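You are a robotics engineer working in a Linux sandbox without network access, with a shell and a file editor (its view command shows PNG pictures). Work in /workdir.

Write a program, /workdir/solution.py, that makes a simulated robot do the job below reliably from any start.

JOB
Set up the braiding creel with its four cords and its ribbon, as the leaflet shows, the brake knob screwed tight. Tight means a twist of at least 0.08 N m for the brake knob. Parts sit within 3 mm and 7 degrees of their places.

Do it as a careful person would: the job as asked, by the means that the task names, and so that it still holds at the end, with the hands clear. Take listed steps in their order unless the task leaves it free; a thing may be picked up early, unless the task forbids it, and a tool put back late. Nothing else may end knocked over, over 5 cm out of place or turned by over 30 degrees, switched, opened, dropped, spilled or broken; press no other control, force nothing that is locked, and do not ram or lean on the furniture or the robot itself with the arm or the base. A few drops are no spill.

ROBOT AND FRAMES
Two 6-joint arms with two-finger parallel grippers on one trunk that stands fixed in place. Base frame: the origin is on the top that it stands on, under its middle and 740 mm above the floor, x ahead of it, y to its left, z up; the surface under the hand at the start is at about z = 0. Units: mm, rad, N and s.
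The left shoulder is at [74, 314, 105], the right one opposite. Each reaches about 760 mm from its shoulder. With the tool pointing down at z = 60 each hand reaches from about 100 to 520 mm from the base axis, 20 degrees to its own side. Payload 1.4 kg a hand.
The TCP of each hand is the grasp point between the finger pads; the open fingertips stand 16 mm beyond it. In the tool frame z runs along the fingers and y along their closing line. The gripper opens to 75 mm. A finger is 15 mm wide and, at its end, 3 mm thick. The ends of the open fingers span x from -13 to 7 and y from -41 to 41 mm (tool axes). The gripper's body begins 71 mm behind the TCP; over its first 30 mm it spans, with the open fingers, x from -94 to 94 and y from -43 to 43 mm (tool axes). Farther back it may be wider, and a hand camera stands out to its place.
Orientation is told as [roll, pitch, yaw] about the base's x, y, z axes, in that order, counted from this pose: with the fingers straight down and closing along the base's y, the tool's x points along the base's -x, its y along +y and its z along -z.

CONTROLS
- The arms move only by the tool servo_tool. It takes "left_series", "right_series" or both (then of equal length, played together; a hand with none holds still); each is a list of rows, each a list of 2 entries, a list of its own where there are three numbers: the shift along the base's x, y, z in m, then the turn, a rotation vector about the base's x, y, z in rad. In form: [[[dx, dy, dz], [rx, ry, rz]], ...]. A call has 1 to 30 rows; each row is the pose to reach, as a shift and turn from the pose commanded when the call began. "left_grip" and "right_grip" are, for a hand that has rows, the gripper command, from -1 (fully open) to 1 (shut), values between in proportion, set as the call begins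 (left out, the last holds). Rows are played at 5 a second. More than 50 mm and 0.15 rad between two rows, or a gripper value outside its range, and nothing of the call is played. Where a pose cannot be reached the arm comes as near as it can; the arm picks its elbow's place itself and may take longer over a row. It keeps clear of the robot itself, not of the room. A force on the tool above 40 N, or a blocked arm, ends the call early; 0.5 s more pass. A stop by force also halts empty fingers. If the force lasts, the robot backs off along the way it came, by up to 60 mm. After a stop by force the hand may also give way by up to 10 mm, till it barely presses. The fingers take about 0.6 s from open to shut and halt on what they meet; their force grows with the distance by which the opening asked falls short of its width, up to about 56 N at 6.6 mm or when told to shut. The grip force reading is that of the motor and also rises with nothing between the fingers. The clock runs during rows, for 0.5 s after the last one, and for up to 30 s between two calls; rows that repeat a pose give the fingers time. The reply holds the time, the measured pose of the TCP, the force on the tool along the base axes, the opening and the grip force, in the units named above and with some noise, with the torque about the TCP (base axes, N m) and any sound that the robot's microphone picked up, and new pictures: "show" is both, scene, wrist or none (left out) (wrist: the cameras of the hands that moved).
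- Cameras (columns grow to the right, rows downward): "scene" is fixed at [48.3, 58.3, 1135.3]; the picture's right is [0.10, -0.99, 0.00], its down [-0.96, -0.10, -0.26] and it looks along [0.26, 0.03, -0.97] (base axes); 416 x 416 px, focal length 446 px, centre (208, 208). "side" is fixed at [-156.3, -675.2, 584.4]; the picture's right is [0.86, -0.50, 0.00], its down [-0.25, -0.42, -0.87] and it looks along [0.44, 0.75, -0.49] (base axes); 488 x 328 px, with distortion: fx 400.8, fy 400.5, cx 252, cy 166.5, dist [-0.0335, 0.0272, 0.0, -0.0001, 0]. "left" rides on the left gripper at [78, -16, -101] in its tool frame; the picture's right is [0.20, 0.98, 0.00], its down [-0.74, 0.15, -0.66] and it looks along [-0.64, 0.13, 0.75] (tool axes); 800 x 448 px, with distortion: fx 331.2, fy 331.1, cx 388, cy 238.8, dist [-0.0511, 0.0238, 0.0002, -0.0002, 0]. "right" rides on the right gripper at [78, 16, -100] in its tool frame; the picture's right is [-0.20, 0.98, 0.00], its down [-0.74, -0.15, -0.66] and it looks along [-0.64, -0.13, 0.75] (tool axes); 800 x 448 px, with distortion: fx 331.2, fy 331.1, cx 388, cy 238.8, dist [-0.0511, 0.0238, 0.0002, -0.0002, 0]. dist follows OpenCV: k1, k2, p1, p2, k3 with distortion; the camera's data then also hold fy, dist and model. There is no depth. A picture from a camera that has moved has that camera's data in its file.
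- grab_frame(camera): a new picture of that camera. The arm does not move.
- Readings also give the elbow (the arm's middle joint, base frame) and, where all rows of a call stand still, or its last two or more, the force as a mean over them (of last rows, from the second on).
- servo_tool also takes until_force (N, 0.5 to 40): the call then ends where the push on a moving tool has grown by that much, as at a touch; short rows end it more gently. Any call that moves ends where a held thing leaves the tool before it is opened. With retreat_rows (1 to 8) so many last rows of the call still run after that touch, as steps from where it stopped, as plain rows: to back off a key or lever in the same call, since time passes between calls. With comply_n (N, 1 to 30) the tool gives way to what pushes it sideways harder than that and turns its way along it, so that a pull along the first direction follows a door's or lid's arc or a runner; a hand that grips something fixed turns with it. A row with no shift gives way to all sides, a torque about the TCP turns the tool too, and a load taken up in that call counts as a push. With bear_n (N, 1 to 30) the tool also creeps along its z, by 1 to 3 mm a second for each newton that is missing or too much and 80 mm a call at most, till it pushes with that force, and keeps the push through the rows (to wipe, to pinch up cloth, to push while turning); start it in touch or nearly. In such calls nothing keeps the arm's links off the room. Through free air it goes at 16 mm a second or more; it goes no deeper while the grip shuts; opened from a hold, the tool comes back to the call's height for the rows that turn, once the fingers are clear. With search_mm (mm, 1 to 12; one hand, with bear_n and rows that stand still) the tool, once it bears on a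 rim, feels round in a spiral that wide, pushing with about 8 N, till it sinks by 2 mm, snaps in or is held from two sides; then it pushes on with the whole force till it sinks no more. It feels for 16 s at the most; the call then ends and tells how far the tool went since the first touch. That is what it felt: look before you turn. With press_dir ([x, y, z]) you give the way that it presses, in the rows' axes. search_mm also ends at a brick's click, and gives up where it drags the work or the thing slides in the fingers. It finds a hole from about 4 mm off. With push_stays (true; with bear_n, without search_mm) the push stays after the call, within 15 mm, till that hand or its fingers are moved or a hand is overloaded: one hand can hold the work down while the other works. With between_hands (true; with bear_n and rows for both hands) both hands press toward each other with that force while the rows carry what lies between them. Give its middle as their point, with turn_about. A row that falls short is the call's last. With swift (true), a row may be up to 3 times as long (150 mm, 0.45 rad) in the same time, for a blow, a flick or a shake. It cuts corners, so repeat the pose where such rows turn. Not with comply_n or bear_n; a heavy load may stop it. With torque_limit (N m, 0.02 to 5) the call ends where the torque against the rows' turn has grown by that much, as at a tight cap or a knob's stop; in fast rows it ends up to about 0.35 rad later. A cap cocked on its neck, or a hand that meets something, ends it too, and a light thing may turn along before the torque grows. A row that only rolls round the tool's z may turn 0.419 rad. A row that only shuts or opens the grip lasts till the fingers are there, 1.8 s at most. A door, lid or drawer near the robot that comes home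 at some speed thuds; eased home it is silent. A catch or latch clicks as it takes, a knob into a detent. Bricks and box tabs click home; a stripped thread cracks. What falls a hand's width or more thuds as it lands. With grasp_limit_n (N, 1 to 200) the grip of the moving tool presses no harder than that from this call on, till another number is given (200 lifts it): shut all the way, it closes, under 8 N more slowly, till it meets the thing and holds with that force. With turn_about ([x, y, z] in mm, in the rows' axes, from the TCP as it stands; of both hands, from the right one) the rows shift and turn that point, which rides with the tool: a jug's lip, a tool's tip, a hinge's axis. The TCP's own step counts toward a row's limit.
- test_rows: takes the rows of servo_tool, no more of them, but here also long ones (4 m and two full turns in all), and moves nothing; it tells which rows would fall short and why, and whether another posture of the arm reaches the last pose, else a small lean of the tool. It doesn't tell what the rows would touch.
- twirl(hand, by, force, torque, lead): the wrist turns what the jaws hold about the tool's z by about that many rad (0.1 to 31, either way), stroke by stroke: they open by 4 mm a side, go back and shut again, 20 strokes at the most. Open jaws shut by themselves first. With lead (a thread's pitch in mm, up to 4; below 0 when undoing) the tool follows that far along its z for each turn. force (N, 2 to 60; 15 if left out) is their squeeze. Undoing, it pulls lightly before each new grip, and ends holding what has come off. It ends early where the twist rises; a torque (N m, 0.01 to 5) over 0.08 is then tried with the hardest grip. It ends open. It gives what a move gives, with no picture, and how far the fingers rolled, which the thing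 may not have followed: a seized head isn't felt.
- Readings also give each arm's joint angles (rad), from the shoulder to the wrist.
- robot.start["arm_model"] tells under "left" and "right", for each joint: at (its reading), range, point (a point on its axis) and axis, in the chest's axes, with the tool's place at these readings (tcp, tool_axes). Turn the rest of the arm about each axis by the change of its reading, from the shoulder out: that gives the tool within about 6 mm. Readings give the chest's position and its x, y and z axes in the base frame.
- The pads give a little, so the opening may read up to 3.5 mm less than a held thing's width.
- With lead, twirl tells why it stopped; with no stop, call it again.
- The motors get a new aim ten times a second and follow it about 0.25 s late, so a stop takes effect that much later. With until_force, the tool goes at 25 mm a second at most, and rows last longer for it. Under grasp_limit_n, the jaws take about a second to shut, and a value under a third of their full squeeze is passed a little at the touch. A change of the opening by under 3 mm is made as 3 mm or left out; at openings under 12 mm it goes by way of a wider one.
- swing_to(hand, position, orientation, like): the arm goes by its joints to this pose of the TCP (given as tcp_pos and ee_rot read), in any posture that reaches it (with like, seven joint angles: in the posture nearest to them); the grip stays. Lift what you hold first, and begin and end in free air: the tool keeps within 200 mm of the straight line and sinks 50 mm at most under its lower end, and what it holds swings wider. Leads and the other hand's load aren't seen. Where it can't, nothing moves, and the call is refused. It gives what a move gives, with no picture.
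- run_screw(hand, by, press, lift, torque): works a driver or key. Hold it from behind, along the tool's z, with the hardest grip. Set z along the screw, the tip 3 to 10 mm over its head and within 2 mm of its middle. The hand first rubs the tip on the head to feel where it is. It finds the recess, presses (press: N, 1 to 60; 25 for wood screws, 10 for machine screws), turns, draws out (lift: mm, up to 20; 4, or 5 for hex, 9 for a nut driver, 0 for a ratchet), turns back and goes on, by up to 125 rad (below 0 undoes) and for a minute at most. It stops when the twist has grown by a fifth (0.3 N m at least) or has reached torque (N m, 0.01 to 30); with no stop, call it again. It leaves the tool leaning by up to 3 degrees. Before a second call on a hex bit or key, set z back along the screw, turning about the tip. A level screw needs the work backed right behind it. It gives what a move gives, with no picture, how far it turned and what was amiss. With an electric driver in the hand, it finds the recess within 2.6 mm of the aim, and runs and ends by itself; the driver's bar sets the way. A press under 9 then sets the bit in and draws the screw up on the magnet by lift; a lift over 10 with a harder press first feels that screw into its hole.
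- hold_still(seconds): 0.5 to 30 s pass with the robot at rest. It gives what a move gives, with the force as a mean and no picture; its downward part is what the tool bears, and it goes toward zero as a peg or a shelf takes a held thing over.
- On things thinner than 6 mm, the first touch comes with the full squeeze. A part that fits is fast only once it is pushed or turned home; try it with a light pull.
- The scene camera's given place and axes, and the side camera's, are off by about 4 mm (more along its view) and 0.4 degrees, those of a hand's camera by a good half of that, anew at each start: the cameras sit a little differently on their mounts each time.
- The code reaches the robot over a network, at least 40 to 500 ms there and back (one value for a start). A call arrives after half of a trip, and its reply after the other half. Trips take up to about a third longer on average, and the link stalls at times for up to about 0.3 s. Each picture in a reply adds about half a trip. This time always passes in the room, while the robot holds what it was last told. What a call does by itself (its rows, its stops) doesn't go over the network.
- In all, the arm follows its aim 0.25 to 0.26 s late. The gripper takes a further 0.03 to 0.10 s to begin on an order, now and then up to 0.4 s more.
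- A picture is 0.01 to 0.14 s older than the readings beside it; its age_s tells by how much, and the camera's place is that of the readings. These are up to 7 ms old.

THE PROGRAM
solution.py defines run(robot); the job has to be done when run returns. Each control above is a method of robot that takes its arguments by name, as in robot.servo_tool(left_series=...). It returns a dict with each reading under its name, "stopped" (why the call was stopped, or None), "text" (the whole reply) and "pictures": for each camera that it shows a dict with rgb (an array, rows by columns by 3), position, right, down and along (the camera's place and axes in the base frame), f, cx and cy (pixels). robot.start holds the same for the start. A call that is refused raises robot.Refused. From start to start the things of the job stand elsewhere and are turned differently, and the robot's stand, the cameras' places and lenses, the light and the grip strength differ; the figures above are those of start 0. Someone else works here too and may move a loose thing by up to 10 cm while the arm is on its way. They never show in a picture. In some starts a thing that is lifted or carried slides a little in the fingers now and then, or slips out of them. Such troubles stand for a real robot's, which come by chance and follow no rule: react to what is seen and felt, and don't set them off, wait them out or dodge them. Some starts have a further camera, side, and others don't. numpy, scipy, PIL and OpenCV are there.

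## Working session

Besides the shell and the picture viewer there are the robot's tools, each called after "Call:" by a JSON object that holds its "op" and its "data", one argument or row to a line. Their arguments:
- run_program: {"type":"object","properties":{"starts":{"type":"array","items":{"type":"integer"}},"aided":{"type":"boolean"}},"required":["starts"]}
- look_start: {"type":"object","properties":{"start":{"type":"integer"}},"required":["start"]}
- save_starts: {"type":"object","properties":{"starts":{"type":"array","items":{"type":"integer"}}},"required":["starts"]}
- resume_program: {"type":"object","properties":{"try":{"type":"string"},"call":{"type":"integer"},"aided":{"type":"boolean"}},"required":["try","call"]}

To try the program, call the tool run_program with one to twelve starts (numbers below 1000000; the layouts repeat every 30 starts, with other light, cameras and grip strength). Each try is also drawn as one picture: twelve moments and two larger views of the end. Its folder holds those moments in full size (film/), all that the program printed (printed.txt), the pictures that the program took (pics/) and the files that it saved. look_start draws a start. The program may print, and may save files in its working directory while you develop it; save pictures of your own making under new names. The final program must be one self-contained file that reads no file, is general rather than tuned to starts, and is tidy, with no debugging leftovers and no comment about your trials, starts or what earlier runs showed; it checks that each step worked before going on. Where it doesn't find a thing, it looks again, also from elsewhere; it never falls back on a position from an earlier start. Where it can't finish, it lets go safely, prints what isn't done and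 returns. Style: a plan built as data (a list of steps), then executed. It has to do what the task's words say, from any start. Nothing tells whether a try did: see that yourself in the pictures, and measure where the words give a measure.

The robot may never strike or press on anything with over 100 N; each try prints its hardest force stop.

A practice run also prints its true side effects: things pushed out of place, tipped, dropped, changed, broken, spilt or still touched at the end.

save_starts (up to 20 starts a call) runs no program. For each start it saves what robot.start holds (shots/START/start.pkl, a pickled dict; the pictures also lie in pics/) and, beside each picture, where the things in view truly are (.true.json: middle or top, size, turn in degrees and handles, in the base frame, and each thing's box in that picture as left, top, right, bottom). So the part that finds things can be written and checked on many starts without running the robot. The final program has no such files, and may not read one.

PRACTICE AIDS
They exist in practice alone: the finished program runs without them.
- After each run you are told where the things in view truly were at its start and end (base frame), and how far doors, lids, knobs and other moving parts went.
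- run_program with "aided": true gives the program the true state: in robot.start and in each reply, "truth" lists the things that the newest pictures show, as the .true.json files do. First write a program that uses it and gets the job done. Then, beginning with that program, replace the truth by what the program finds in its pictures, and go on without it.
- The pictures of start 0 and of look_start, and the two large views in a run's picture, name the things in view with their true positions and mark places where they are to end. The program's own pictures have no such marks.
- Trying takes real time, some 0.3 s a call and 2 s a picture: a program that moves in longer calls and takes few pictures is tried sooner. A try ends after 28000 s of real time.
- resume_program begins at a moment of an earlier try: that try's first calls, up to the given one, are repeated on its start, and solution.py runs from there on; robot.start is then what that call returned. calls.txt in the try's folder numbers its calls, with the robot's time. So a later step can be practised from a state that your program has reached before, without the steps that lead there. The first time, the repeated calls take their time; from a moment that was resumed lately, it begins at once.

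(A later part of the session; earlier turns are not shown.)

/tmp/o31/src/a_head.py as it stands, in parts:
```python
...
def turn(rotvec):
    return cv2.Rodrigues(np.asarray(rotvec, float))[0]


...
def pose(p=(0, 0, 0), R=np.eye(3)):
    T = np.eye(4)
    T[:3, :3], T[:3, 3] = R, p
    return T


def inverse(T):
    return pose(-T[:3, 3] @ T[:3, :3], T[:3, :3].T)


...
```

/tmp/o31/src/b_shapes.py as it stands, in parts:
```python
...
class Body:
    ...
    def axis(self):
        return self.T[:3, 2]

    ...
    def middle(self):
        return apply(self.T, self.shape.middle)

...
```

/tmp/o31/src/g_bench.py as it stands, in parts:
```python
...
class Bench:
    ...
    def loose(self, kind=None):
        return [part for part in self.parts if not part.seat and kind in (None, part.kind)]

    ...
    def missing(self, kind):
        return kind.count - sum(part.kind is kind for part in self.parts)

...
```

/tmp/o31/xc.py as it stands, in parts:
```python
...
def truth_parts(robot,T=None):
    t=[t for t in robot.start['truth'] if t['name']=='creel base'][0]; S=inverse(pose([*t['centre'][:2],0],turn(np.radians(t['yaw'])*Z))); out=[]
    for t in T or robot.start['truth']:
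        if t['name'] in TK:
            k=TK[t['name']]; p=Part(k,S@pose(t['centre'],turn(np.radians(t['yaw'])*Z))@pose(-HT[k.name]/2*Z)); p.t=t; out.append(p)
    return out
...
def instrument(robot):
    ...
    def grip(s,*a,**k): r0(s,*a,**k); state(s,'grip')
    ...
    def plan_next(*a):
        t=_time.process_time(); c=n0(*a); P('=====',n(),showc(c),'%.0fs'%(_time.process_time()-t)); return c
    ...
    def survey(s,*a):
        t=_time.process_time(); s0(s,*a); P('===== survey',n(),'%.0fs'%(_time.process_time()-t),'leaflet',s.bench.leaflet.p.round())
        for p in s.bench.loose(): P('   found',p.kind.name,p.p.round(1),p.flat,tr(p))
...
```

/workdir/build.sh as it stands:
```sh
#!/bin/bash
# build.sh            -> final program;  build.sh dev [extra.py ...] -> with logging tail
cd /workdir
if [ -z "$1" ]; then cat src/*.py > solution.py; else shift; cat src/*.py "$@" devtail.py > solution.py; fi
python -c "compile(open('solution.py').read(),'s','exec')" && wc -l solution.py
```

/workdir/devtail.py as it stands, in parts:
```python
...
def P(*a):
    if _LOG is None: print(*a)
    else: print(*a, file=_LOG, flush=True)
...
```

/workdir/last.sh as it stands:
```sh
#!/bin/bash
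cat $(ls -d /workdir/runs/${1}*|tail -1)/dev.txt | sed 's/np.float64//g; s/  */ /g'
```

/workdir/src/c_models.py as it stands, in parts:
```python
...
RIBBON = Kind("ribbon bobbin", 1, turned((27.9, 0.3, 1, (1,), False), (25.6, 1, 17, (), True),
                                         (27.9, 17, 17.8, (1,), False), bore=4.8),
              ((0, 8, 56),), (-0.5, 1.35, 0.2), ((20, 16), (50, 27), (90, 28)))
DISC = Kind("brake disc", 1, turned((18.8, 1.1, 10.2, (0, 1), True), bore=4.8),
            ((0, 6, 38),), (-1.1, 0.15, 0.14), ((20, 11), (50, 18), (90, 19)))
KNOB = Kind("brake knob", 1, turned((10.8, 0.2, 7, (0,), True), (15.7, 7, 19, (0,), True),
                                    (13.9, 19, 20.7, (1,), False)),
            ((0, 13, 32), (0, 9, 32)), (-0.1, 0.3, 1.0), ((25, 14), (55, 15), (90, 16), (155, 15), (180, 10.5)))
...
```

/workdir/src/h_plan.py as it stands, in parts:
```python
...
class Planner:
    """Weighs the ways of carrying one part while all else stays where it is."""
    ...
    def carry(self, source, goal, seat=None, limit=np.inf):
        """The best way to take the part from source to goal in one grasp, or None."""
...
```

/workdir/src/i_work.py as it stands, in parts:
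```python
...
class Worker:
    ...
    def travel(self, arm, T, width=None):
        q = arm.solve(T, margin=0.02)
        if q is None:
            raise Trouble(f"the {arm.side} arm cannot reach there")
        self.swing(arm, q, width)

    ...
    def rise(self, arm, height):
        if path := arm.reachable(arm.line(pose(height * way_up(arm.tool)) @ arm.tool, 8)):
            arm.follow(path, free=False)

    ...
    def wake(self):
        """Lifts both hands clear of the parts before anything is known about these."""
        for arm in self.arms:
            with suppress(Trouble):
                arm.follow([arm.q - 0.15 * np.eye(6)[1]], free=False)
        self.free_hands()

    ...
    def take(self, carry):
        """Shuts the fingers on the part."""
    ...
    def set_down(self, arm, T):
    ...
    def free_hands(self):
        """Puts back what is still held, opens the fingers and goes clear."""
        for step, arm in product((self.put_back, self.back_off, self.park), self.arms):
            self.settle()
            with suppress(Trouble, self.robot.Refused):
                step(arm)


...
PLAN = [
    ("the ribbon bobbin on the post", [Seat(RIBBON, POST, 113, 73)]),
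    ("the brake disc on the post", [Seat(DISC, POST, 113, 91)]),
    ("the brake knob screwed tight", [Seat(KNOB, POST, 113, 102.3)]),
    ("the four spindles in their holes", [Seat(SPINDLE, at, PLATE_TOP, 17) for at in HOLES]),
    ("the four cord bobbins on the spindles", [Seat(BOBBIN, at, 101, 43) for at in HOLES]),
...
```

Call:
{"op": "run_program", "data": {
  "starts": [127,135],
  "aided": true
}}

```text
start 127: the program ran to its end; ended at 1247 s after 546 calls; force stops 0; side effects: none; picture: runs/042_start127/film.png
truly, at the start (base frame, mm): creel base middle [340.0, 160.0, 61.0], turned 0.0 degrees; creel spindle middle [446.0, 493.0, 51.0], turned 20.0 degrees; cord bobbin middle [524.0, 362.0, 25.0], turned -162.0 degrees; creel spindle middle [395.0, 265.0, 51.0], turned -173.0 degrees; cord bobbin middle [222.0, 370.0, 34.0], turned -15.0 degrees; creel spindle middle [391.0, 440.0, 19.0], turned -178.0 degrees; cord bobbin middle [262.0, 449.0, 34.0], turned 34.0 degrees; creel spindle middle [377.0, 49.0, 51.0], turned 151.0 degrees; cord bobbin middle [304.0, 325.0, 34.0], turned 151.0 degrees; ribbon bobbin middle [267.0, -317.0, 18.0], turned 0.0 degrees; brake disc middle [423.0, -272.0, 15.0], turned 161.0 degrees; guide comb middle [410.0, -175.0, 36.0], turned -90.0 degrees; brake knob middle [274.0, -229.0, 20.0], turned -73.0 degrees; blue work board middle [340.0, 100.0, 13.0], turned -90.0 degrees; leaflet middle [615.0, 100.0, 133.0], turned -90.0 degrees; napkin middle [275.0, 663.0, 19.0], its own corners [[280.0, 776.0, 1.0], [317.0, 684.0, 1.0], [235.0, 569.0, 1.0], [190.0, 722.0, 1.0]], 33% lying open
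truly, at the end (base frame, mm): creel base middle [340.0, 160.0, 61.0], turned 0.0 degrees; creel spindle middle [453.0, 148.0, 59.0], turned -19.0 degrees; cord bobbin middle [228.0, 150.0, 68.0], turned 158.0 degrees; creel spindle middle [407.0, 200.0, 59.0], turned 170.0 degrees; cord bobbin middle [273.0, 201.0, 68.0], turned -27.0 degrees; creel spindle middle [228.0, 149.0, 59.0], turned 130.0 degrees; cord bobbin middle [407.0, 201.0, 68.0], turned -20.0 degrees; creel spindle middle [274.0, 201.0, 59.0], turned 165.0 degrees; cord bobbin middle [452.0, 148.0, 68.0], turned 129.0 degrees; ribbon bobbin middle [341.0, 175.0, 82.0], turned 58.0 degrees; brake disc middle [339.0, 176.0, 97.0], turned -139.0 degrees; guide comb middle [341.0, 107.0, 60.0], turned 180.0 degrees; brake knob middle [340.0, 175.0, 113.0], turned 19.0 degrees; napkin middle [275.0, 663.0, 19.0], its own corners [[280.0, 776.0, 1.0], [317.0, 684.0, 1.0], [235.0, 569.0, 1.0], [190.0, 722.0, 1.0]], 33% lying open
Looking again: the left arm was stopped: stopped in row 5 (left hand): the held thing left the tool; the commanded pose is now the measured one
The creel is set up.

start 135: the program ran to its end; ended at 1112 s after 479 calls; force stops 0; side effects: none; picture: runs/042_start135/film.png
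truly, at the start (base frame, mm): creel base middle [390.0, 110.0, 61.0], turned 0.0 degrees; creel spindle middle [451.0, 468.0, 51.0], turned 24.0 degrees; cord bobbin middle [478.0, 407.0, 34.0], turned -109.0 degrees; creel spindle middle [472.0, 191.0, 32.0], turned 176.0 degrees; cord bobbin middle [339.0, 383.0, 34.0], turned 47.0 degrees; creel spindle middle [527.0, 344.0, 51.0], turned -9.0 degrees; cord bobbin middle [246.0, 322.0, 34.0], turned -45.0 degrees; creel spindle middle [512.0, 215.0, 51.0], turned 64.0 degrees; cord bobbin middle [346.0, 235.0, 34.0], turned 119.0 degrees; ribbon bobbin middle [293.0, -189.0, 18.0], turned 129.0 degrees; brake disc middle [321.0, -336.0, 15.0], turned 91.0 degrees; guide comb middle [460.0, -225.0, 36.0], turned -90.0 degrees; brake knob middle [524.0, -208.0, 20.0], turned 73.0 degrees; blue work board middle [390.0, 50.0, 13.0], turned -90.0 degrees; napkin middle [325.0, 613.0, 19.0], its own corners [[330.0, 726.0, 1.0], [367.0, 634.0, 1.0], [285.0, 519.0, 1.0], [240.0, 672.0, 1.0]], 33% lying open; purple work board middle [550.0, 115.0, -182.0], turned -90.0 degrees
truly, at the end (base frame, mm): creel base middle [390.0, 110.0, 61.0], turned 0.0 degrees; creel spindle middle [456.0, 150.0, 59.0], turned 0.0 degrees; cord bobbin middle [457.0, 150.0, 68.0], turned -125.0 degrees; creel spindle middle [278.0, 98.0, 59.0], turned -91.0 degrees; cord bobbin middle [501.0, 98.0, 68.0], turned -32.0 degrees; creel spindle middle [502.0, 98.0, 59.0], turned -58.0 degrees; cord bobbin middle [277.0, 99.0, 68.0], turned -65.0 degrees; creel spindle middle [324.0, 150.0, 59.0], turned 50.0 degrees; cord bobbin middle [325.0, 150.0, 68.0], turned 106.0 degrees; ribbon bobbin middle [391.0, 124.0, 82.0], turned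 143.0 degrees; brake disc middle [390.0, 126.0, 97.0], turned 168.0 degrees; guide comb middle [389.0, 57.0, 60.0], turned -180.0 degrees; brake knob middle [390.0, 125.0, 113.0], turned 125.0 degrees; napkin middle [325.0, 613.0, 19.0], its own corners [[330.0, 726.0, 1.0], [367.0, 634.0, 1.0], [285.0, 519.0, 1.0], [240.0, 672.0, 1.0]], 33% lying open
The creel is set up.
```

```bash
cd /workdir; ./last.sh "042*start127" | grep "^=====" | cut -c1-150 | head -24; ./last.sh "042*start135" | grep "^=====" | cut -c1-150 | sed -n 5,12p; ./last.sh "042*start135" | awk '/entered.*brake knob/{f=1} /===== #.*spindle/{f=0} f' | grep -v "look\|locate" | cut -c1-150 | tail -48
```

```text
===== survey #39 54s leaflet [178. -60. -0.]
===== #39 ribbon bobbin R t0 p56 r-6/3 c3.6 [ -73 -476 9]>[ -65 -205 9] 3s
===== #55 ribbon bobbin L t8 p56 r12/-6 c0.4 [ -67 -207 9]>[ 0 15 73] seat 1s
===== #84 brake disc R t0 p38 r30/24 c3.9 [ 83 -431 9]>[ -5 -205 9] 3s
===== #101 brake disc L t8 p38 r6/-6 c0.6 [ -5 -207 9]>[ 0 15 91] seat 1s
===== #128 brake knob R t0 p32 r-4/-21 c2.7 [ -65 -388 9]>[ -65 -160 9] 1s
===== #146 brake knob L t8 p32 r-6/8 c0.1 [ -65 -161 9]>[ 0 15 102] seat 0s
===== TROUBLE #158 the left arm was stopped: stopped in row 5 (left hand): the held thing left the tool; the commanded pose is now the measured one
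===== TROUBLE #161 the brake knob has left the fingers
===== survey #198 51s leaflet [178. -60. -0.]
===== #198 brake knob L t8 p32 r2/8 c0.1 [ -62 -163 9]>[ 0 15 102] seat 0s
===== TROUBLE #275 the left arm was stopped: stopped in row 20 (left hand): the torque grew by the amount asked; the commanded pose is now the measure
===== #280 brake knob L t8 p32 r8/8 c0.2 [ 0 15 102]>[ 0 15 102] seat 0s
===== TROUBLE #289 the left arm was stopped: stopped in row 4 (left hand): the torque grew by the amount asked; the commanded pose is now the measured
===== #294 spindle L t16 p10 r-4/6 c0.2 [106 333 9]>[112 -12 17] seat 2s
===== #317 spindle L t8 p10 r6/0 c0.0 [ 55 105 9]>[66 40 17] seat 1s
===== #339 spindle L t8 p10 r-6/-6 c0.0 [ 37 -110 9]>[-66 40 17] seat 1s
===== #364 spindle L t-98 p10 r-105/23 c10.5 [ 54 239 23]>[ -44 -172 24] 60s
===== #379 spindle L t-60 p10 r27/-71 c8.0 [ -43 -172 24]>[ -5 -115 9] 5s
===== #393 spindle L t8 p10 r-3/-4 c0.0 [ -1 -114 9]>[-112 -12 17] seat 0s
===== #415 cord bobbin L t16 p44 r1/6 c0.2 [-36 165 9]>[112 -12 43] seat 2s
===== #439 cord bobbin L t16 p44 r-2/1 c0.2 [-78 288 9]>[66 40 43] seat 1s
===== #463 cord bobbin L t8 p44 r-38/-6 c0.1 [-118 209 9]>[-66 40 43] seat 1s
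===== #487 cord bobbin L t24 p44 r-13/-4 c0.4 [184 202 0]>[-112 -12 43] seat 1s
===== #109 brake knob R t8 p32 r1/-5 c4.2 [ 134 -317 9]>[ -5 -160 9] 3s
===== #126 brake knob L t16 p32 r1/-3 c1.7 [ -7 -159 9]>[ 0 15 102] seat 1s
===== TROUBLE #206 the left arm was stopped: stopped in row 8 (left hand): the torque grew by the amount asked; the commanded pose is now the measured
===== #211 brake knob L t16 p32 r-3/-3 c1.7 [ 0 15 102]>[ 0 15 102] seat 1s
===== TROUBLE #220 the left arm was stopped: stopped in row 4 (left hand): the torque grew by the amount asked; the commanded pose is now the measured
===== #225 spindle L t24 p10 r2/-21 c0.4 [137 234 9]>[112 -12 17] seat 3s
===== #248 spindle L t16 p10 r-4/5 c0.2 [ 61 357 9]>[66 40 17] seat 2s
===== #286 spindle L t16 p10 r-5/-2 c0.3 [122 105 9]>[-66 40 17] seat 1s
 #169 miss [ -1.2 0.4 -0.5 -0.8 1.2 -126.8] F [-2.0, 0.9, -1.3] M [-0.02, 0.0, -0.06] w 48.6 0.0 
 #170 grip F [-2.4, 1.4, 0.3] M [0.02, 0.0, 0.0] w 31.4 22.1 
 #171 miss [ -1.6 -0. -0.7 2.5 -0.3 249.6] F [-2.3, 0.3, -0.3] M [-0.02, -0.06, 0.0] w 31.4 22.8 
 #172 grip F [-2.2, 0.6, -0.9] M [-0.02, -0.01, 0.05] w 48.3 0.0 
 #173 miss [ -0.5 0.9 -1.5 4.6 4.9 -124.8] F [-1.3, 1.0, -1.2] M [-0.04, 0.0, -0.04] w 48.3 0.1 
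 #174 grip F [-0.4, 1.5, 0.2] M [-0.1, -0.03, -0.03] w 31.4 18.6 
 #175 miss [ -2.1 -0.7 -1. 5.4 1.6 253.9] F [-1.2, 0.4, -0.3] M [0.12, 0.12, 0.04] w 31.4 18.1 
 #176 grip F [-2.0, 1.0, -0.6] M [0.03, -0.02, 0.06] w 48.6 0.1 
 #178 miss [ -0.9 0.6 -0.7 -0. 5.2 -123.7] F [-2.1, 1.5, -1.0] M [-0.02, 0.03, -0.02] w 48.6 0.1 
 #179 grip F [-1.7, 1.4, 0.0] M [0.01, 0.06, 0.01] w 31.4 21.5 
 #180 miss [ -2. 0.1 -0.4 3.6 3.5 249.4] F [-2.1, -0.6, 0.9] M [0.09, 0.1, 0.02] w 31.4 21.6 
 #181 grip F [-2.3, 1.0, -0.8] M [-0.02, -0.01, 0.0] w 48.6 0.0 
 #182 miss [ -0.8 1.2 -0.9 4.5 2.6 -127.4] F [-1.7, 1.3, -1.2] M [-0.01, 0.0, 0.02] w 48.6 0.1 
 #183 grip F [-1.9, 1.2, -0.4] M [-0.07, -0.07, -0.03] w 31.4 22.2 
 #184 miss [ -2.1 -0.2 -0.9 3.2 2.6 246.7] F [-2.5, 0.5, -0.2] M [0.12, 0.01, 0.07] w 31.4 21.6 
 #185 grip F [-2.1, 1.0, -0.4] M [0.03, -0.02, 0.01] w 48.3 0.0 
 #186 miss [ 1. -0.5 -0.8 -0.4 -0.2 -128.1] F [-1.0, 0.5, -0.8] M [0.01, 0.02, 0.04] w 48.3 0.0 
 #187 grip F [-2.5, 1.2, -0.5] M [-0.03, -0.01, 0.0] w 31.4 22.3 
 #188 miss [ -1.7 -0.1 -0.6 1.3 -2. 251. ] F [0.1, 0.4, 0.2] M [0.18, 0.2, 0.02] w 31.4 22.2 
 #189 grip F [-1.7, 0.8, 0.4] M [0.01, 0.02, 0.03] w 48.3 0.0 
 #191 miss [ -0.3 0.8 -0.5 3.3 3.1 -129.3] F [-1.6, 1.2, -0.6] M [0.0, 0.02, 0.0] w 48.3 0.1 
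 #192 grip F [-1.9, 1.0, -0.4] M [-0.09, -0.11, -0.01] w 31.4 21.4 
 #193 miss [ -2.2 -0.9 -0.3 2.6 -0. 247.5] F [-1.0, 0.0, 0.2] M [0.14, 0.07, 0.03] w 31.4 21.7 
 #194 grip F [-1.9, 1.9, -1.1] M [0.0, -0.03, 0.03] w 48.6 0.0 
 #195 miss [ -1.3 0.4 -1.2 1.7 5.2 -125.1] F [-2.8, 2.0, -1.6] M [-0.01, -0.01, -0.03] w 48.6 0.1 
 #196 grip F [-2.7, 1.8, -0.5] M [-0.14, -0.12, -0.03] w 31.7 22.7 
 #197 miss [ -1.9 0.3 -1.1 5.8 1.5 249.9] F [-0.7, -0.3, -0.2] M [0.17, 0.18, 0.05] w 31.7 22.7 
 #198 grip F [-1.6, 0.7, -0.5] M [0.03, -0.02, 0.01] w 48.6 0.0 
 #199 miss [ -0.6 0.4 -0.6 1.4 2. -128. ] F [-1.9, 1.0, -1.2] M [-0.02, 0.0, -0.02] w 48.6 0.1 
 #200 grip F [-1.6, 1.6, 0.1] M [0.01, 0.03, -0.03] w 31.4 22.4 
 #201 miss [ -2. 0.1 -0.1 4.8 -0.1 250.4] F [-2.8, -0.1, -0.1] M [0.04, -0.13, 0.01] w 31.4 21.8 
 #202 grip F [-2.3, 0.7, -1.5] M [-0.01, -0.06, 0.01] w 48.3 0.1 
 #204 miss [ 0.3 0.5 -0.4 2.2 5.9 -128.7] F [-3.1, 1.7, -0.6] M [-0.03, 0.0, -0.02] w 48.3 0.0 
 #205 grip F [-1.5, 1.2, 0.1] M [-0.12, -0.04, 0.0] w 31.4 21.9 
 #206 servo_tool: stopped in row 8 (left hand): the torque grew by the amount asked; the commanded pose is now the measured one stopped in row 8 (left
===== TROUBLE #206 the left arm was stopped: stopped in row 8 (left hand): the torque grew by the amount asked; the commanded pose is now the measured
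 #206 miss [ -8.7 -7. 0.1 -12.2 -0.6 2577.7] F [0.2, 0.6, 0.1] M [0.09, -0.02, -0.18] w 31.4 22.2 
 #207 grip F [-0.7, 0.2, 0.0] M [0.0, -0.01, -0.03] w 48.3 0.0 
===== #211 brake knob L t16 p32 r-3/-3 c1.7 [ 0 15 102]>[ 0 15 102] seat 1s
 #214 miss [ 0.5 -1.8 1.7 -1.8 -8.7 -1.8] F [0.0, -0.7, -0.9] M [0.02, -0.02, 0.02] w 48.3 0.1 
 #215 miss [ 1.2 -0.9 2.1 -6.5 -7.2 -2.1] F [1.9, -1.5, 0.1] M [0.05, 0.02, 0.04] w 48.3 0.0 
 #217 miss [-0.4 0.1 -0.2 2.9 -1.2 -0.8] F [0.6, -0.4, 0.9] M [-0.03, 0.02, 0.0] w 48.3 0.0 
 #218 grip F [-1.6, 0.5, 1.3] M [0.08, 0.01, 0.01] w 31.4 27.5 
 regard [ -0.2 15.2 102. ] err [-0.2 0.2 -0.5] tilt 0/0
 #220 servo_tool: stopped in row 4 (left hand): the torque grew by the amount asked; the commanded pose is now the measured one stopped in row 4 (left
===== TROUBLE #220 the left arm was stopped: stopped in row 4 (left hand): the torque grew by the amount asked; the commanded pose is now the measured
 #220 miss [ -4.9 -2. -0.6 -2.7 2.9 1567.7] F [0.0, -0.8, -1.5] M [0.12, -0.13, -0.18] w 31.4 26.5 
 #221 grip F [-0.1, 0.5, 0.7] M [0.0, 0.0, 0.02] w 48.3 0.0 
```

```bash
cd /workdir; cat > xs3.py <<'EOF'

def main(robot):
    instrument(robot)
    w=Worker(robot,[s for _,ss in PLAN for s in ss]); B=w.bench; w.wake(); w.survey()
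    k0=int(robot.start['left_tcp_pos'][0]*10); rng=np.random.default_rng(k0)
    seats={ss[0].kind:ss for _,ss in PLAN}
    for kind in KINDSEQ:
        if not B.loose(kind): print('lost',kind.name); continue
        part=min(B.loose(kind),key=lambda p:np.linalg.norm(p.p)); pl=Planner(B,w.arms,part); c=None
        for _ in range(60):
            spot=np.array([rng.uniform(-110,20),rng.uniform(-260,-130)]); sl=rng.uniform(*SLANT)
            T=pose((*spot,rng.uniform(55,90)),turn(rng.uniform(0,6.3)*Z)@turn(sl*Y))
            if c:=pl.carry(part.T,T,None,8): break
        if not c: print('no drop for',kind.name); continue
        try:
            w.take(c); w.rise(c.arm,24); w.travel(c.arm,c.goal@inverse(c.grasp)); c.arm.grip(75); c.arm.held=None; w.rise(c.arm,40)
        except Trouble as e: P('=== droptrouble',e)
        w.free_hands(); note=kind.name
        for attempt in range(5):
            try:
                w.survey()
                ts=[t for t in truth_parts(robot,robot.truth) if t.kind is kind]
                fallen=[p for p in B.loose(kind) if p.axis[2]<0.993]
                note+=' [%s missing %d]'%(' '.join('%s t%.0f'%(p.middle.round().astype(int),np.degrees(np.arccos(np.clip(p.axis[2],-1,1)))) for p in fallen),B.missing(kind))
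                for _ in range(5):
                    fallen=[p for p in B.loose(kind) if p.axis[2]<0.993]
                    if not fallen: break
                    others=[p for p in B.loose(kind) if p not in fallen]
                    for p in others: p.seat=True
                    try: c=plan_next(B,w.arms,seats[kind])
                    finally:
                        for p in others: p.seat=None
                    B.setbacks[c.manner]+=1; w.take(c); w.set_down(c.arm,c.goal); B.setbacks[c.manner]-=1; note+=' carry'
                break
            except Trouble as e: note+=' !'+str(e)[-32:]
            finally: w.free_hands()
        P('=== CYCLE',note); print(note)
KINDSEQ=[KNOB]*5+[DISC,RIBBON]; SLANT=(1.1,2.0)
EOF
./build.sh dev xc.py xs3.py
```

```text
1956 solution.py
```

Call:
{"op": "run_program", "data": {
  "starts": [150,151,152,156],
  "aided": true
}}

```text
start 150: the program ran to its end; ended at 1760 s after 553 calls; force stops 0; side effects: none; picture: runs/043_start150/film.png
truly, at the start (base frame, mm): creel base middle [390.0, 160.0, 61.0], turned 0.0 degrees; creel spindle middle [448.0, 512.0, 51.0], turned -178.0 degrees; cord bobbin middle [518.0, 498.0, 34.0], turned 35.0 degrees; creel spindle middle [513.0, 261.0, 51.0], turned 5.0 degrees; cord bobbin middle [319.0, 451.0, 34.0], turned 63.0 degrees; creel spindle middle [531.0, 390.0, 51.0], turned 6.0 degrees; cord bobbin middle [252.0, 353.0, 34.0], turned -113.0 degrees; creel spindle middle [500.0, 300.0, 52.0], turned -90.0 degrees; cord bobbin middle [352.0, 329.0, 34.0], turned -115.0 degrees; ribbon bobbin middle [377.0, -237.0, 18.0], turned 137.0 degrees; brake disc middle [343.0, -316.0, 15.0], turned -96.0 degrees; guide comb middle [460.0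, -175.0, 36.0], turned -90.0 degrees; brake knob middle [526.0, -189.0, 20.0], turned 92.0 degrees; napkin middle [325.0, 663.0, 19.0], its own corners [[330.0, 776.0, 1.0], [367.0, 684.0, 1.0], [285.0, 569.0, 1.0], [240.0, 722.0, 1.0]], 33% lying open; blue work board middle [390.0, 100.0, 13.0], turned -90.0 degrees
truly, at the end (base frame, mm): creel base middle [390.0, 160.0, 61.0], turned 0.0 degrees; creel spindle middle [448.0, 512.0, 51.0], turned -178.0 degrees; cord bobbin middle [518.0, 498.0, 34.0], turned 35.0 degrees; creel spindle middle [513.0, 261.0, 51.0], turned 5.0 degrees; cord bobbin middle [319.0, 451.0, 34.0], turned 63.0 degrees; creel spindle middle [531.0, 390.0, 51.0], turned 6.0 degrees; cord bobbin middle [252.0, 353.0, 34.0], turned -113.0 degrees; creel spindle middle [500.0, 300.0, 52.0], turned -90.0 degrees; cord bobbin middle [352.0, 329.0, 34.0], turned -115.0 degrees; ribbon bobbin middle [383.0, -45.0, 18.0], turned -20.0 degrees; brake disc middle [276.0, -43.0, 15.0], turned -159.0 degrees; guide comb middle [460.0, -175.0, 36.0], turned -90.0 degrees; brake knob middle [319.0, 37.0, 20.0], turned 47.0 degrees; napkin middle [325.0, 663.0, 19.0], its own corners [[330.0, 776.0, 1.0], [367.0, 684.0, 1.0], [285.0, 569.0, 1.0], [240.0, 722.0, 1.0]], 33% lying open
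brake knob [[-100 -178   26] t90 missing 0] carry
brake knob [ missing 0]
brake knob [[ -15 -219   26] t90 missing 0] carry
brake knob [[ -64 -392   25] t90 missing 0] carry
brake knob [[ -87 -210   25] t90 missing 0] carry
brake disc [ missing 0]
ribbon bobbin [[ -90 -154   30] t25 missing 0] carry

start 151: the program ran to its end; ended at 1579 s after 540 calls; force stops 0; side effects: none; picture: runs/043_start151/film.png
truly, at the start (base frame, mm): creel base middle [340.0, 160.0, 61.0], turned 0.0 degrees; creel spindle middle [380.0, 360.0, 52.0], turned -90.0 degrees; cord bobbin middle [412.0, 479.0, 34.0], turned 107.0 degrees; creel spindle middle [379.0, 268.0, 51.0], turned -69.0 degrees; cord bobbin middle [204.0, 355.0, 34.0], turned 113.0 degrees; creel spindle middle [481.0, 446.0, 51.0], turned 150.0 degrees; cord bobbin middle [278.0, 449.0, 34.0], turned -174.0 degrees; creel spindle middle [360.0, 42.0, 51.0], turned 120.0 degrees; cord bobbin middle [295.0, 300.0, 34.0], turned -90.0 degrees; ribbon bobbin middle [452.0, -292.0, 18.0], turned -42.0 degrees; brake disc middle [242.0, -262.0, 15.0], turned 12.0 degrees; guide comb middle [410.0, -175.0, 36.0], turned -90.0 degrees; brake knob middle [303.0, -311.0, 20.0], turned -46.0 degrees; napkin middle [275.0, 663.0, 19.0], its own corners [[280.0, 776.0, 1.0], [317.0, 684.0, 1.0], [235.0, 569.0, 1.0], [190.0, 722.0, 1.0]], 33% lying open; blue work board middle [340.0, 100.0, 13.0], turned -90.0 degrees; leaflet middle [622.0, 85.0, 133.0], turned -87.0 degrees
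truly, at the end (base frame, mm): creel base middle [340.0, 160.0, 61.0], turned 0.0 degrees; creel spindle middle [380.0, 360.0, 52.0], turned -90.0 degrees; cord bobbin middle [412.0, 479.0, 34.0], turned 107.0 degrees; creel spindle middle [379.0, 268.0, 51.0], turned -69.0 degrees; cord bobbin middle [204.0, 355.0, 34.0], turned 113.0 degrees; creel spindle middle [481.0, 446.0, 51.0], turned 150.0 degrees; cord bobbin middle [278.0, 449.0, 34.0], turned -174.0 degrees; creel spindle middle [360.0, 42.0, 51.0], turned 120.0 degrees; cord bobbin middle [295.0, 300.0, 34.0], turned -90.0 degrees; ribbon bobbin middle [276.0, -47.0, 18.0], turned 110.0 degrees; brake disc middle [306.0, 26.0, 15.0], turned 84.0 degrees; guide comb middle [410.0, -175.0, 36.0], turned -90.0 degrees; brake knob middle [268.0, 38.0, 20.0], turned -114.0 degrees; napkin middle [275.0, 663.0, 19.0], its own corners [[280.0, 776.0, 1.0], [317.0, 684.0, 1.0], [235.0, 569.0, 1.0], [190.0, 722.0, 1.0]], 33% lying open
brake knob [ missing 0]
brake knob [ missing 0]
brake knob [ missing 0]
brake knob [[ -68 -165   25] t90 missing 0] carry
brake knob [[-142 -185   25] t90 missing 0] carry !ded pose is now the measured one [ missing 0]
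brake disc [ missing 0]
ribbon bobbin [[-113 -133   28] t22 missing 0] carry

start 152: the program ran to its end; ended at 1680 s after 537 calls; force stops 0; side effects: none; picture: runs/043_start152/film.png
truly, at the start (base frame, mm): creel base middle [340.0, 160.0, 61.0], turned 0.0 degrees; creel spindle middle [380.0, 360.0, 52.0], turned -90.0 degrees; cord bobbin middle [486.0, 447.0, 34.0], turned 88.0 degrees; creel spindle middle [427.0, 267.0, 51.0], turned 160.0 degrees; cord bobbin middle [262.0, 453.0, 34.0], turned 43.0 degrees; creel spindle middle [482.0, 358.0, 51.0], turned -170.0 degrees; cord bobbin middle [300.0, 385.0, 34.0], turned -90.0 degrees; creel spindle middle [384.0, 261.0, 51.0], turned -16.0 degrees; cord bobbin middle [267.0, 321.0, 34.0], turned -100.0 degrees; ribbon bobbin middle [252.0, -155.0, 18.0], turned 77.0 degrees; brake disc middle [456.0, -263.0, 15.0], turned 85.0 degrees; guide comb middle [410.0, -175.0, 36.0], turned -90.0 degrees; brake knob middle [359.0, -135.0, 20.0], turned -34.0 degrees; napkin middle [275.0, 663.0, 19.0], its own corners [[280.0, 776.0, 1.0], [317.0, 684.0, 1.0], [235.0, 569.0, 1.0], [190.0, 722.0, 1.0]], 33% lying open; blue work board middle [340.0, 100.0, 13.0], turned -90.0 degrees; leaflet middle [622.0, 87.0, 133.0], turned -91.0 degrees
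truly, at the end (base frame, mm): creel base middle [340.0, 160.0, 61.0], turned 0.0 degrees; creel spindle middle [380.0, 360.0, 52.0], turned -90.0 degrees; cord bobbin middle [486.0, 447.0, 34.0], turned 88.0 degrees; creel spindle middle [427.0, 267.0, 51.0], turned 160.0 degrees; cord bobbin middle [262.0, 453.0, 34.0], turned 43.0 degrees; creel spindle middle [482.0, 358.0, 51.0], turned -170.0 degrees; cord bobbin middle [300.0, 385.0, 34.0], turned -90.0 degrees; creel spindle middle [384.0, 261.0, 51.0], turned -16.0 degrees; cord bobbin middle [267.0, 321.0, 34.0], turned -100.0 degrees; ribbon bobbin middle [291.0, -16.0, 18.0], turned 180.0 degrees; brake disc middle [456.0, -263.0, 15.0], turned 85.0 degrees; guide comb middle [410.0, -175.0, 36.0], turned -90.0 degrees; brake knob middle [331.0, -80.0, 20.0], turned 10.0 degrees; napkin middle [275.0, 663.0, 19.0], its own corners [[280.0, 776.0, 1.0], [317.0, 684.0, 1.0], [235.0, 569.0, 1.0], [190.0, 722.0, 1.0]], 33% lying open; blue work board middle [340.0, 100.0, 13.0], turned -90.0 degrees
brake knob [[   9 -141   25] t90 missing 0] carry !the right arm cannot reach there [[ -68 -161   25] t90 missing 0] !the right arm cannot reach there [[ -67 -164   25] t90 missing 0] !the right arm cannot reach there [[ -63 -170   26] t90 missing 0] carry
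brake knob [ missing 0]
brake knob [ missing 0]
brake knob [ missing 0]
brake knob [ missing 0]
brake disc [ missing 0]
ribbon bobbin [ missing 0]

start 156: the program ran to its end; ended at 706 s after 259 calls; force stops 0; side effects: none; picture: runs/043_start156/film.png
truly, at the start (base frame, mm): creel base middle [340.0, 110.0, 61.0], turned 0.0 degrees; creel spindle middle [435.0, 463.0, 51.0], turned -169.0 degrees; cord bobbin middle [522.0, 398.0, 25.0], turned -172.0 degrees; creel spindle middle [435.0, 209.0, 51.0], turned 85.0 degrees; cord bobbin middle [345.0, 435.0, 34.0], turned 177.0 degrees; creel spindle middle [457.0, 377.0, 51.0], turned -3.0 degrees; cord bobbin middle [254.0, 372.0, 34.0], turned -65.0 degrees; creel spindle middle [462.0, -41.0, 51.0], turned 180.0 degrees; cord bobbin middle [314.0, 260.0, 34.0], turned 78.0 degrees; ribbon bobbin middle [298.0, -253.0, 18.0], turned 90.0 degrees; brake disc middle [313.0, -356.0, 15.0], turned -123.0 degrees; guide comb middle [410.0, -225.0, 36.0], turned -90.0 degrees; brake knob middle [478.0, -221.0, 20.0], turned 66.0 degrees; napkin middle [275.0, 613.0, 19.0], its own corners [[280.0, 726.0, 1.0], [317.0, 634.0, 1.0], [235.0, 519.0, 1.0], [190.0, 672.0, 1.0]], 33% lying open; blue work board middle [340.0, 50.0, 13.0], turned -90.0 degrees; leaflet middle [624.0, 29.0, 133.0], turned -92.0 degrees
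truly, at the end (base frame, mm): creel base middle [340.0, 110.0, 61.0], turned 0.0 degrees; creel spindle middle [435.0, 463.0, 51.0], turned -169.0 degrees; cord bobbin middle [522.0, 398.0, 25.0], turned -172.0 degrees; creel spindle middle [435.0, 209.0, 51.0], turned 85.0 degrees; cord bobbin middle [345.0, 435.0, 34.0], turned 177.0 degrees; creel spindle middle [457.0, 377.0, 51.0], turned -3.0 degrees; cord bobbin middle [254.0, 372.0, 34.0], turned -65.0 degrees; creel spindle middle [462.0, -41.0, 51.0], turned 180.0 degrees; cord bobbin middle [314.0, 260.0, 34.0], turned 78.0 degrees; ribbon bobbin middle [308.0, -252.0, 18.0], turned 81.0 degrees; brake disc middle [329.0, -84.0, 15.0], turned -103.0 degrees; guide comb middle [410.0, -225.0, 36.0], turned -90.0 degrees; brake knob middle [478.0, -221.0, 20.0], turned 66.0 degrees; napkin middle [275.0, 613.0, 19.0], its own corners [[280.0, 726.0, 1.0], [317.0, 634.0, 1.0], [235.0, 519.0, 1.0], [190.0, 672.0, 1.0]], 33% lying open
brake knob [ missing 0]
brake knob [ missing 0]
brake knob [ missing 0]
brake knob [ missing 0]
brake knob [ missing 0]
brake disc [ missing 0]
ribbon bobbin [ missing 0]
```

```bash
cd /workdir && ls && wc -l src/* && ./last.sh "043*start156" | grep "^===" | head -50
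```

```text
ba.py
ba2.py
bak
build.sh
cal.pkl
cal2.pkl
collect.py
collect2.py
dev.py
devtail.py
e1.py
e10.py
e2.py
e3.py
e4.py
e5.py
e6.py
e7.py
e8.py
e9.py
fs.py
g.pkl
ins.py
jolt.py
kn.py
last.sh
mk9.py
mkstate.py
montage.py
moved.py
pics
plot.py
rel.py
replay.py
runs
seg.sh
shots
show.py
solution.py
src
start0
state.py
t1.py
t10.py
t11.py
t12.py
t13.py
t14.py
t15.py
t16.py
t17.py
t18.py
t19.py
t2.py
t20.py
t21.py
t22.py
t23.py
t24.py
t25.py
t26.py
t27.py
t28.py
t29.py
t3.py
t30.py
t31.py
t32.py
t33.py
t34.py
t35.py
t36.py
t37.py
t38.py
t39.py
t4.py
t40.py
t41.py
t42.py
t43.py
t44.py
t45.py
t46.py
t47.py
t48.py
t49.py
t5.py
t50.py
t51.py
t52.py
t6.py
t7.py
t8.py
t9.py
tc.py
tr.py
tt.py
v
vlib.py
xc.py
xinj.py
xlib.py
xs1.py
xs2.py
xs3.py
   91 src/a_head.py
  137 src/b_shapes.py
  146 src/c_models.py
  193 src/d_view.py
  204 src/e_search.py
  245 src/f_arm.py
  126 src/g_bench.py
  275 src/h_plan.py
  385 src/i_work.py
 1802 total
===== survey #33 42s leaflet [188. -77. -0.]
===== TROUBLE #33 the right arm cannot reach there
=== droptrouble the right arm cannot reach there
===== survey #60 41s leaflet [188. -77. -0.]
=== CYCLE brake knob [ missing 0]
===== TROUBLE #62 the brake knob is not where it was
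=== droptrouble the brake knob is not where it was
===== survey #92 40s leaflet [188. -78. -0.]
=== CYCLE brake knob [ missing 0]
===== TROUBLE #92 the right arm cannot reach there
=== droptrouble the right arm cannot reach there
===== survey #119 37s leaflet [188. -77. -0.]
=== CYCLE brake knob [ missing 0]
===== TROUBLE #119 the right arm cannot reach there
=== droptrouble the right arm cannot reach there
===== survey #146 40s leaflet [188. -77. -0.]
=== CYCLE brake knob [ missing 0]
===== TROUBLE #146 the right arm cannot reach there
=== droptrouble the right arm cannot reach there
===== survey #173 37s leaflet [188. -77. -0.]
=== CYCLE brake knob [ missing 0]
===== survey #216 38s leaflet [188. -77. -0.]
=== CYCLE brake disc [ missing 0]
===== TROUBLE #226 the right arm was stopped: stopped in row 5 (right hand): the held thing left the tool; the commanded pose is now the measured one
=== droptrouble the right arm was stopped: stopped in row 5 (right hand): the held thing left the tool; the commanded pose is now the measured one
===== TROUBLE #229 the ribbon bobbin has left the fingers
===== survey #259 39s leaflet [188. -77. -0.]
=== CYCLE ribbon bobbin [ missing 0]
```

```bash
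cd /workdir && ./last.sh "043*start152" | grep "^===" | head -50; cat xs3.py; cat xc.py; cat build.sh
```

```text
===== survey #33 40s leaflet [185. -72. -0.]
===== survey #85 45s leaflet [185. -72. -0.]
===== #85 brake knob L t88 p32 r-31/-86 c5.0 [ 7 -131 25]>[ -56 -155 25] 33s
===== #104 brake knob R t-52 p32 r26/60 c4.9 [ -60 -155 25]>[ -62 -162 12] 11s
===== TROUBLE #118 the right arm cannot reach there
===== survey #163 45s leaflet [186. -72. -0.]
===== #163 brake knob R t-52 p32 r26/60 c4.9 [ -59 -156 25]>[ -62 -162 12] 11s
===== TROUBLE #172 the right arm cannot reach there
===== survey #218 42s leaflet [185. -72. -0.]
===== #218 brake knob R t-52 p32 r25/60 c5.6 [ -58 -159 25]>[ -62 -162 12] 11s
===== TROUBLE #226 the right arm cannot reach there
===== survey #270 44s leaflet [186. -72. -0.]
===== #270 brake knob L t-52 p32 r99/-67 c5.9 [ -54 -165 26]>[ -8 -118 12] 12s
=== CYCLE brake knob [[ 9 -141 25] t90 missing 0] carry !the right arm cannot reach there [[ -68 -161 25] t90 missing 0] !the right arm cannot reach there [[ -67 -164 25] t90 missing 0] !the right arm cannot reach there [[ -63 -170 26] t90 missing 0] carry
===== survey #336 36s leaflet [185. -72. -0.]
=== CYCLE brake knob [ missing 0]
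===== survey #380 35s leaflet [186. -72. -0.]
=== CYCLE brake knob [ missing 0]
===== survey #423 35s leaflet [185. -72. -0.]
=== CYCLE brake knob [ missing 0]
===== survey #465 34s leaflet [186. -72. -0.]
=== CYCLE brake knob [ missing 0]
===== TROUBLE #465 the right arm cannot reach there
=== droptrouble the right arm cannot reach there
===== survey #492 36s leaflet [186. -72. -0.]
=== CYCLE brake disc [ missing 0]
===== survey #537 32s leaflet [185. -72. -0.]
=== CYCLE ribbon bobbin [ missing 0]

def main(robot):
    instrument(robot)
    w=Worker(robot,[s for _,ss in PLAN for s in ss]); B=w.bench; w.wake(); w.survey()
    k0=int(robot.start['left_tcp_pos'][0]*10); rng=np.random.default_rng(k0)
    seats={ss[0].kind:ss for _,ss in PLAN}
    for kind in KINDSEQ:
        if not B.loose(kind): print('lost',kind.name); continue
        part=min(B.loose(kind),key=lambda p:np.linalg.norm(p.p)); pl=Planner(B,w.arms,part); c=None
        for _ in range(60):
            spot=np.array([rng.uniform(-110,20),rng.uniform(-260,-130)]); sl=rng.uniform(*SLANT)
            T=pose((*spot,rng.uniform(55,90)),turn(rng.uniform(0,6.3)*Z)@turn(sl*Y))
            if c:=pl.carry(part.T,T,None,8): break
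        if not c: print('no drop for',kind.name); continue
        try:
            w.take(c); w.rise(c.arm,24); w.travel(c.arm,c.goal@inverse(c.grasp)); c.arm.grip(75); c.arm.held=None; w.rise(c.arm,40)
        except Trouble as e: P('=== droptrouble',e)
        w.free_hands(); note=kind.name
        for attempt in range(5):
            try:
                w.survey()
                ts=[t for t in truth_parts(robot,robot.truth) if t.kind is kind]
                fallen=[p for p in B.loose(kind) if p.axis[2]<0.993]
                note+=' [%s missing %d]'%(' '.join('%s t%.0f'%(p.middle.round().astype(int),np.degrees(np.arccos(np.clip(p.axis[2],-1,1)))) for p in fallen),B.missing(kind))
                for _ in range(5):
                    fallen=[p for p in B.loose(kind) if p.axis[2]<0.993]
                    if not fallen: break
                    others=[p for p in B.loose(kind) if p not in fallen]
                    for p in others: p.seat=True
                    try: c=plan_next(B,w.arms,seats[kind])
                    finally:
                        for p in others: p.seat=None
                    B.setbacks[c.manner]+=1; w.take(c); w.set_down(c.arm,c.goal); B.setbacks[c.manner]-=1; note+=' carry'
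                break
            except Trouble as e: note+=' !'+str(e)[-32:]
            finally: w.free_hands()
        P('=== CYCLE',note); print(note)
KINDSEQ=[KNOB]*5+[DISC,RIBBON]; SLANT=(1.1,2.0)

HT={'spindle':84,'comb':54,'cord bobbin':50,'ribbon bobbin':18,'brake disc':11,'brake knob':21}
TK={'creel spindle':SPINDLE,'guide comb':COMB,'cord bobbin':BOBBIN,'ribbon bobbin':RIBBON,'brake disc':DISC,'brake knob':KNOB}
K3=np.repeat([1,1e3],3)
def truth_parts(robot,T=None):
    t=[t for t in robot.start['truth'] if t['name']=='creel base'][0]; S=inverse(pose([*t['centre'][:2],0],turn(np.radians(t['yaw'])*Z))); out=[]
    for t in T or robot.start['truth']:
        if t['name'] in TK:
            k=TK[t['name']]; p=Part(k,S@pose(t['centre'],turn(np.radians(t['yaw'])*Z))@pose(-HT[k.name]/2*Z)); p.t=t; out.append(p)
    return out
def showc(c):
    f=lambda T:np.degrees(c.arm.solve(T@inverse(c.grasp),margin=-1)[5]).round()
    return '%s %s t%d p%d r%d/%d c%.1f %s>%s%s'%(c.part.kind.name,c.arm.side[0].upper(),np.degrees(np.arctan2(-c.grasp[0,2],-c.grasp[2,2])).round(),c.width,f(c.source),f(c.goal),c.cost,c.source[:3,3].round().astype(int),c.goal[:3,3].round().astype(int),' seat' if c.seat else '')
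def instrument(robot):
    global plan_next
    n=lambda:'#%d'%(len(robot.log)-1)
    def tr(part):
        if not robot.truth: return ''
        c=[p for p in truth_parts(robot,robot.truth) if p.kind is part.kind]
        if not c: return ''
        p=min(c,key=lambda p:np.linalg.norm(p.middle-part.middle)); return 'err %s tilt %s/%.0f'%((apply(part.T,HT[part.kind.name]/2*Z)-apply(p.T,HT[p.kind.name]/2*Z)).round(1),p.t['tilt'],np.degrees(np.arccos(np.clip(part.axis[2],-1,1))))
    p0=Arm.picture
    def picture(s):
        v=p0(s); v.T0=v.T; v.n=len(robot.log)-1; return v
    Arm.picture=picture
    l0=Bench.look
    def look(s,arm):
        v=l0(s,arm); P(' look',arm.side[0],n(),'' if v.placed else 'UNPLACED',(gap(v.T,v.T0)*K3).round(1),'%.0f/%d'%tuple(v.support(s.fixtures,s.bodies)),('held %.0f/%d '%tuple(v.support([arm.held],s.bodies))+str(arm.held.p.round(1))+tr(arm.held)) if arm.held else ''); return v
    Bench.look=look
    c0=Bench.locate
    def locate(s,part,*a,**k):
        T=part.T; r=c0(s,part,*a,**k); P('  locate',part.kind.name,'%.2f'%r,(gap(part.T,T)*K3).round(1),part.p.round(1),tr(part)); return r
    Bench.locate=locate
    def state(arm,t):
        r=arm.reply; h=arm.side; P('    ',n(),t,'F',r[h+'_contact_force'],'M',r[h+'_moment'],'w',r[h+'_width'],r[h+'_finger_force'],'' if not arm.held else (arm.tool@arm.grasp)[:3,3].round(1))
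    g0=Arm.trace
    def trace(s,Ts,*a,**k):
        try: g0(s,Ts,*a,**k)
        finally: state(s,'%s %s'%('slide' if k.get('press') else 'miss',(gap(s.tool,Ts[-1])*K3).round(1)))
    Arm.trace=trace
    e0=Worker.enter
    def enter(s,arm,T,seat,depth):
        a=len(robot.log)
        try: e0(s,arm,T,seat,depth)
        finally: P('=== entered',n(),seat.kind.name,'calls',len(robot.log)-a,'inject',getattr(s.carry,'inj',np.zeros(3)).round(1))
    Worker.enter=enter
    rg0=Worker.regard
    rng=np.random.default_rng(int(robot.start['left_tcp_pos'][0]*10))
    def regard(s,arm):
        rg0(s,arm); arm.held.T=arm.tool@arm.grasp; P('  regard',arm.held.p.round(1),tr(arm.held))
        if INJECT and s.carry.seat and np.hypot(*(arm.held.p[:2]-s.carry.seat.T[:2,3]))<12 and s.carry.part.kind is not KNOB:
            if not hasattr(s.carry,'inj'): s.carry.inj=rng.choice([-1,1])*rng.uniform(1.8,3.5)*way_level(arm.tool)+rng.uniform(-1.2,1.2)*arm.tool[:3,1]
            arm.grasp=inverse(arm.tool)@pose(s.carry.inj)@arm.tool@arm.grasp
    Worker.regard=regard
    r0=Arm.grip
    def grip(s,*a,**k): r0(s,*a,**k); state(s,'grip')
    Arm.grip=grip
    n0=plan_next
    def plan_next(*a):
        t=_time.process_time(); c=n0(*a); P('=====',n(),showc(c),'%.0fs'%(_time.process_time()-t)); return c
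    s0=Worker.survey
    def survey(s,*a):
        t=_time.process_time(); s0(s,*a); P('===== survey',n(),'%.0fs'%(_time.process_time()-t),'leaflet',s.bench.leaflet.p.round())
        for p in s.bench.loose(): P('   found',p.kind.name,p.p.round(1),p.flat,tr(p))
    Worker.survey=survey
    st0=Worker.strays
    def strays(s,views):
        P('  seated',' '.join('%s %.0f/%d'%(p.kind.name[-6:],*sum(v.support([p],s.bench.bodies) for v in views)) for p in s.bench.parts if p.seat)); return st0(s,views)
    Worker.strays=strays
    le0=Search.leads
    def leads(s,kind,*a,**k):
        r=le0(s,kind,*a,**k); P('  leads',kind.name,len(s.views),' '.join('%.2f%s t%.0f'%(s.credit(p),p.middle.round().astype(int),np.degrees(np.arccos(np.clip(p.axis[2],-1,1)))) for p in r[:kind.count+2])); return r
    Search.leads=leads
    t0=Trouble.__init__
    def tinit(s,*a): t0(s,*a); P('===== TROUBLE',n(),*a)
    Trouble.__init__=tinit
    return state
def main(robot):
    instrument(robot); _run(robot)
ATTEMPTS=5; INJECT=False
#!/bin/bash
# build.sh            -> final program;  build.sh dev [extra.py ...] -> with logging tail
cd /workdir
if [ -z "$1" ]; then cat src/*.py > solution.py; else shift; cat src/*.py "$@" devtail.py > solution.py; fi
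python -c "compile(open('solution.py').read(),'s','exec')" && wc -l solution.py
```

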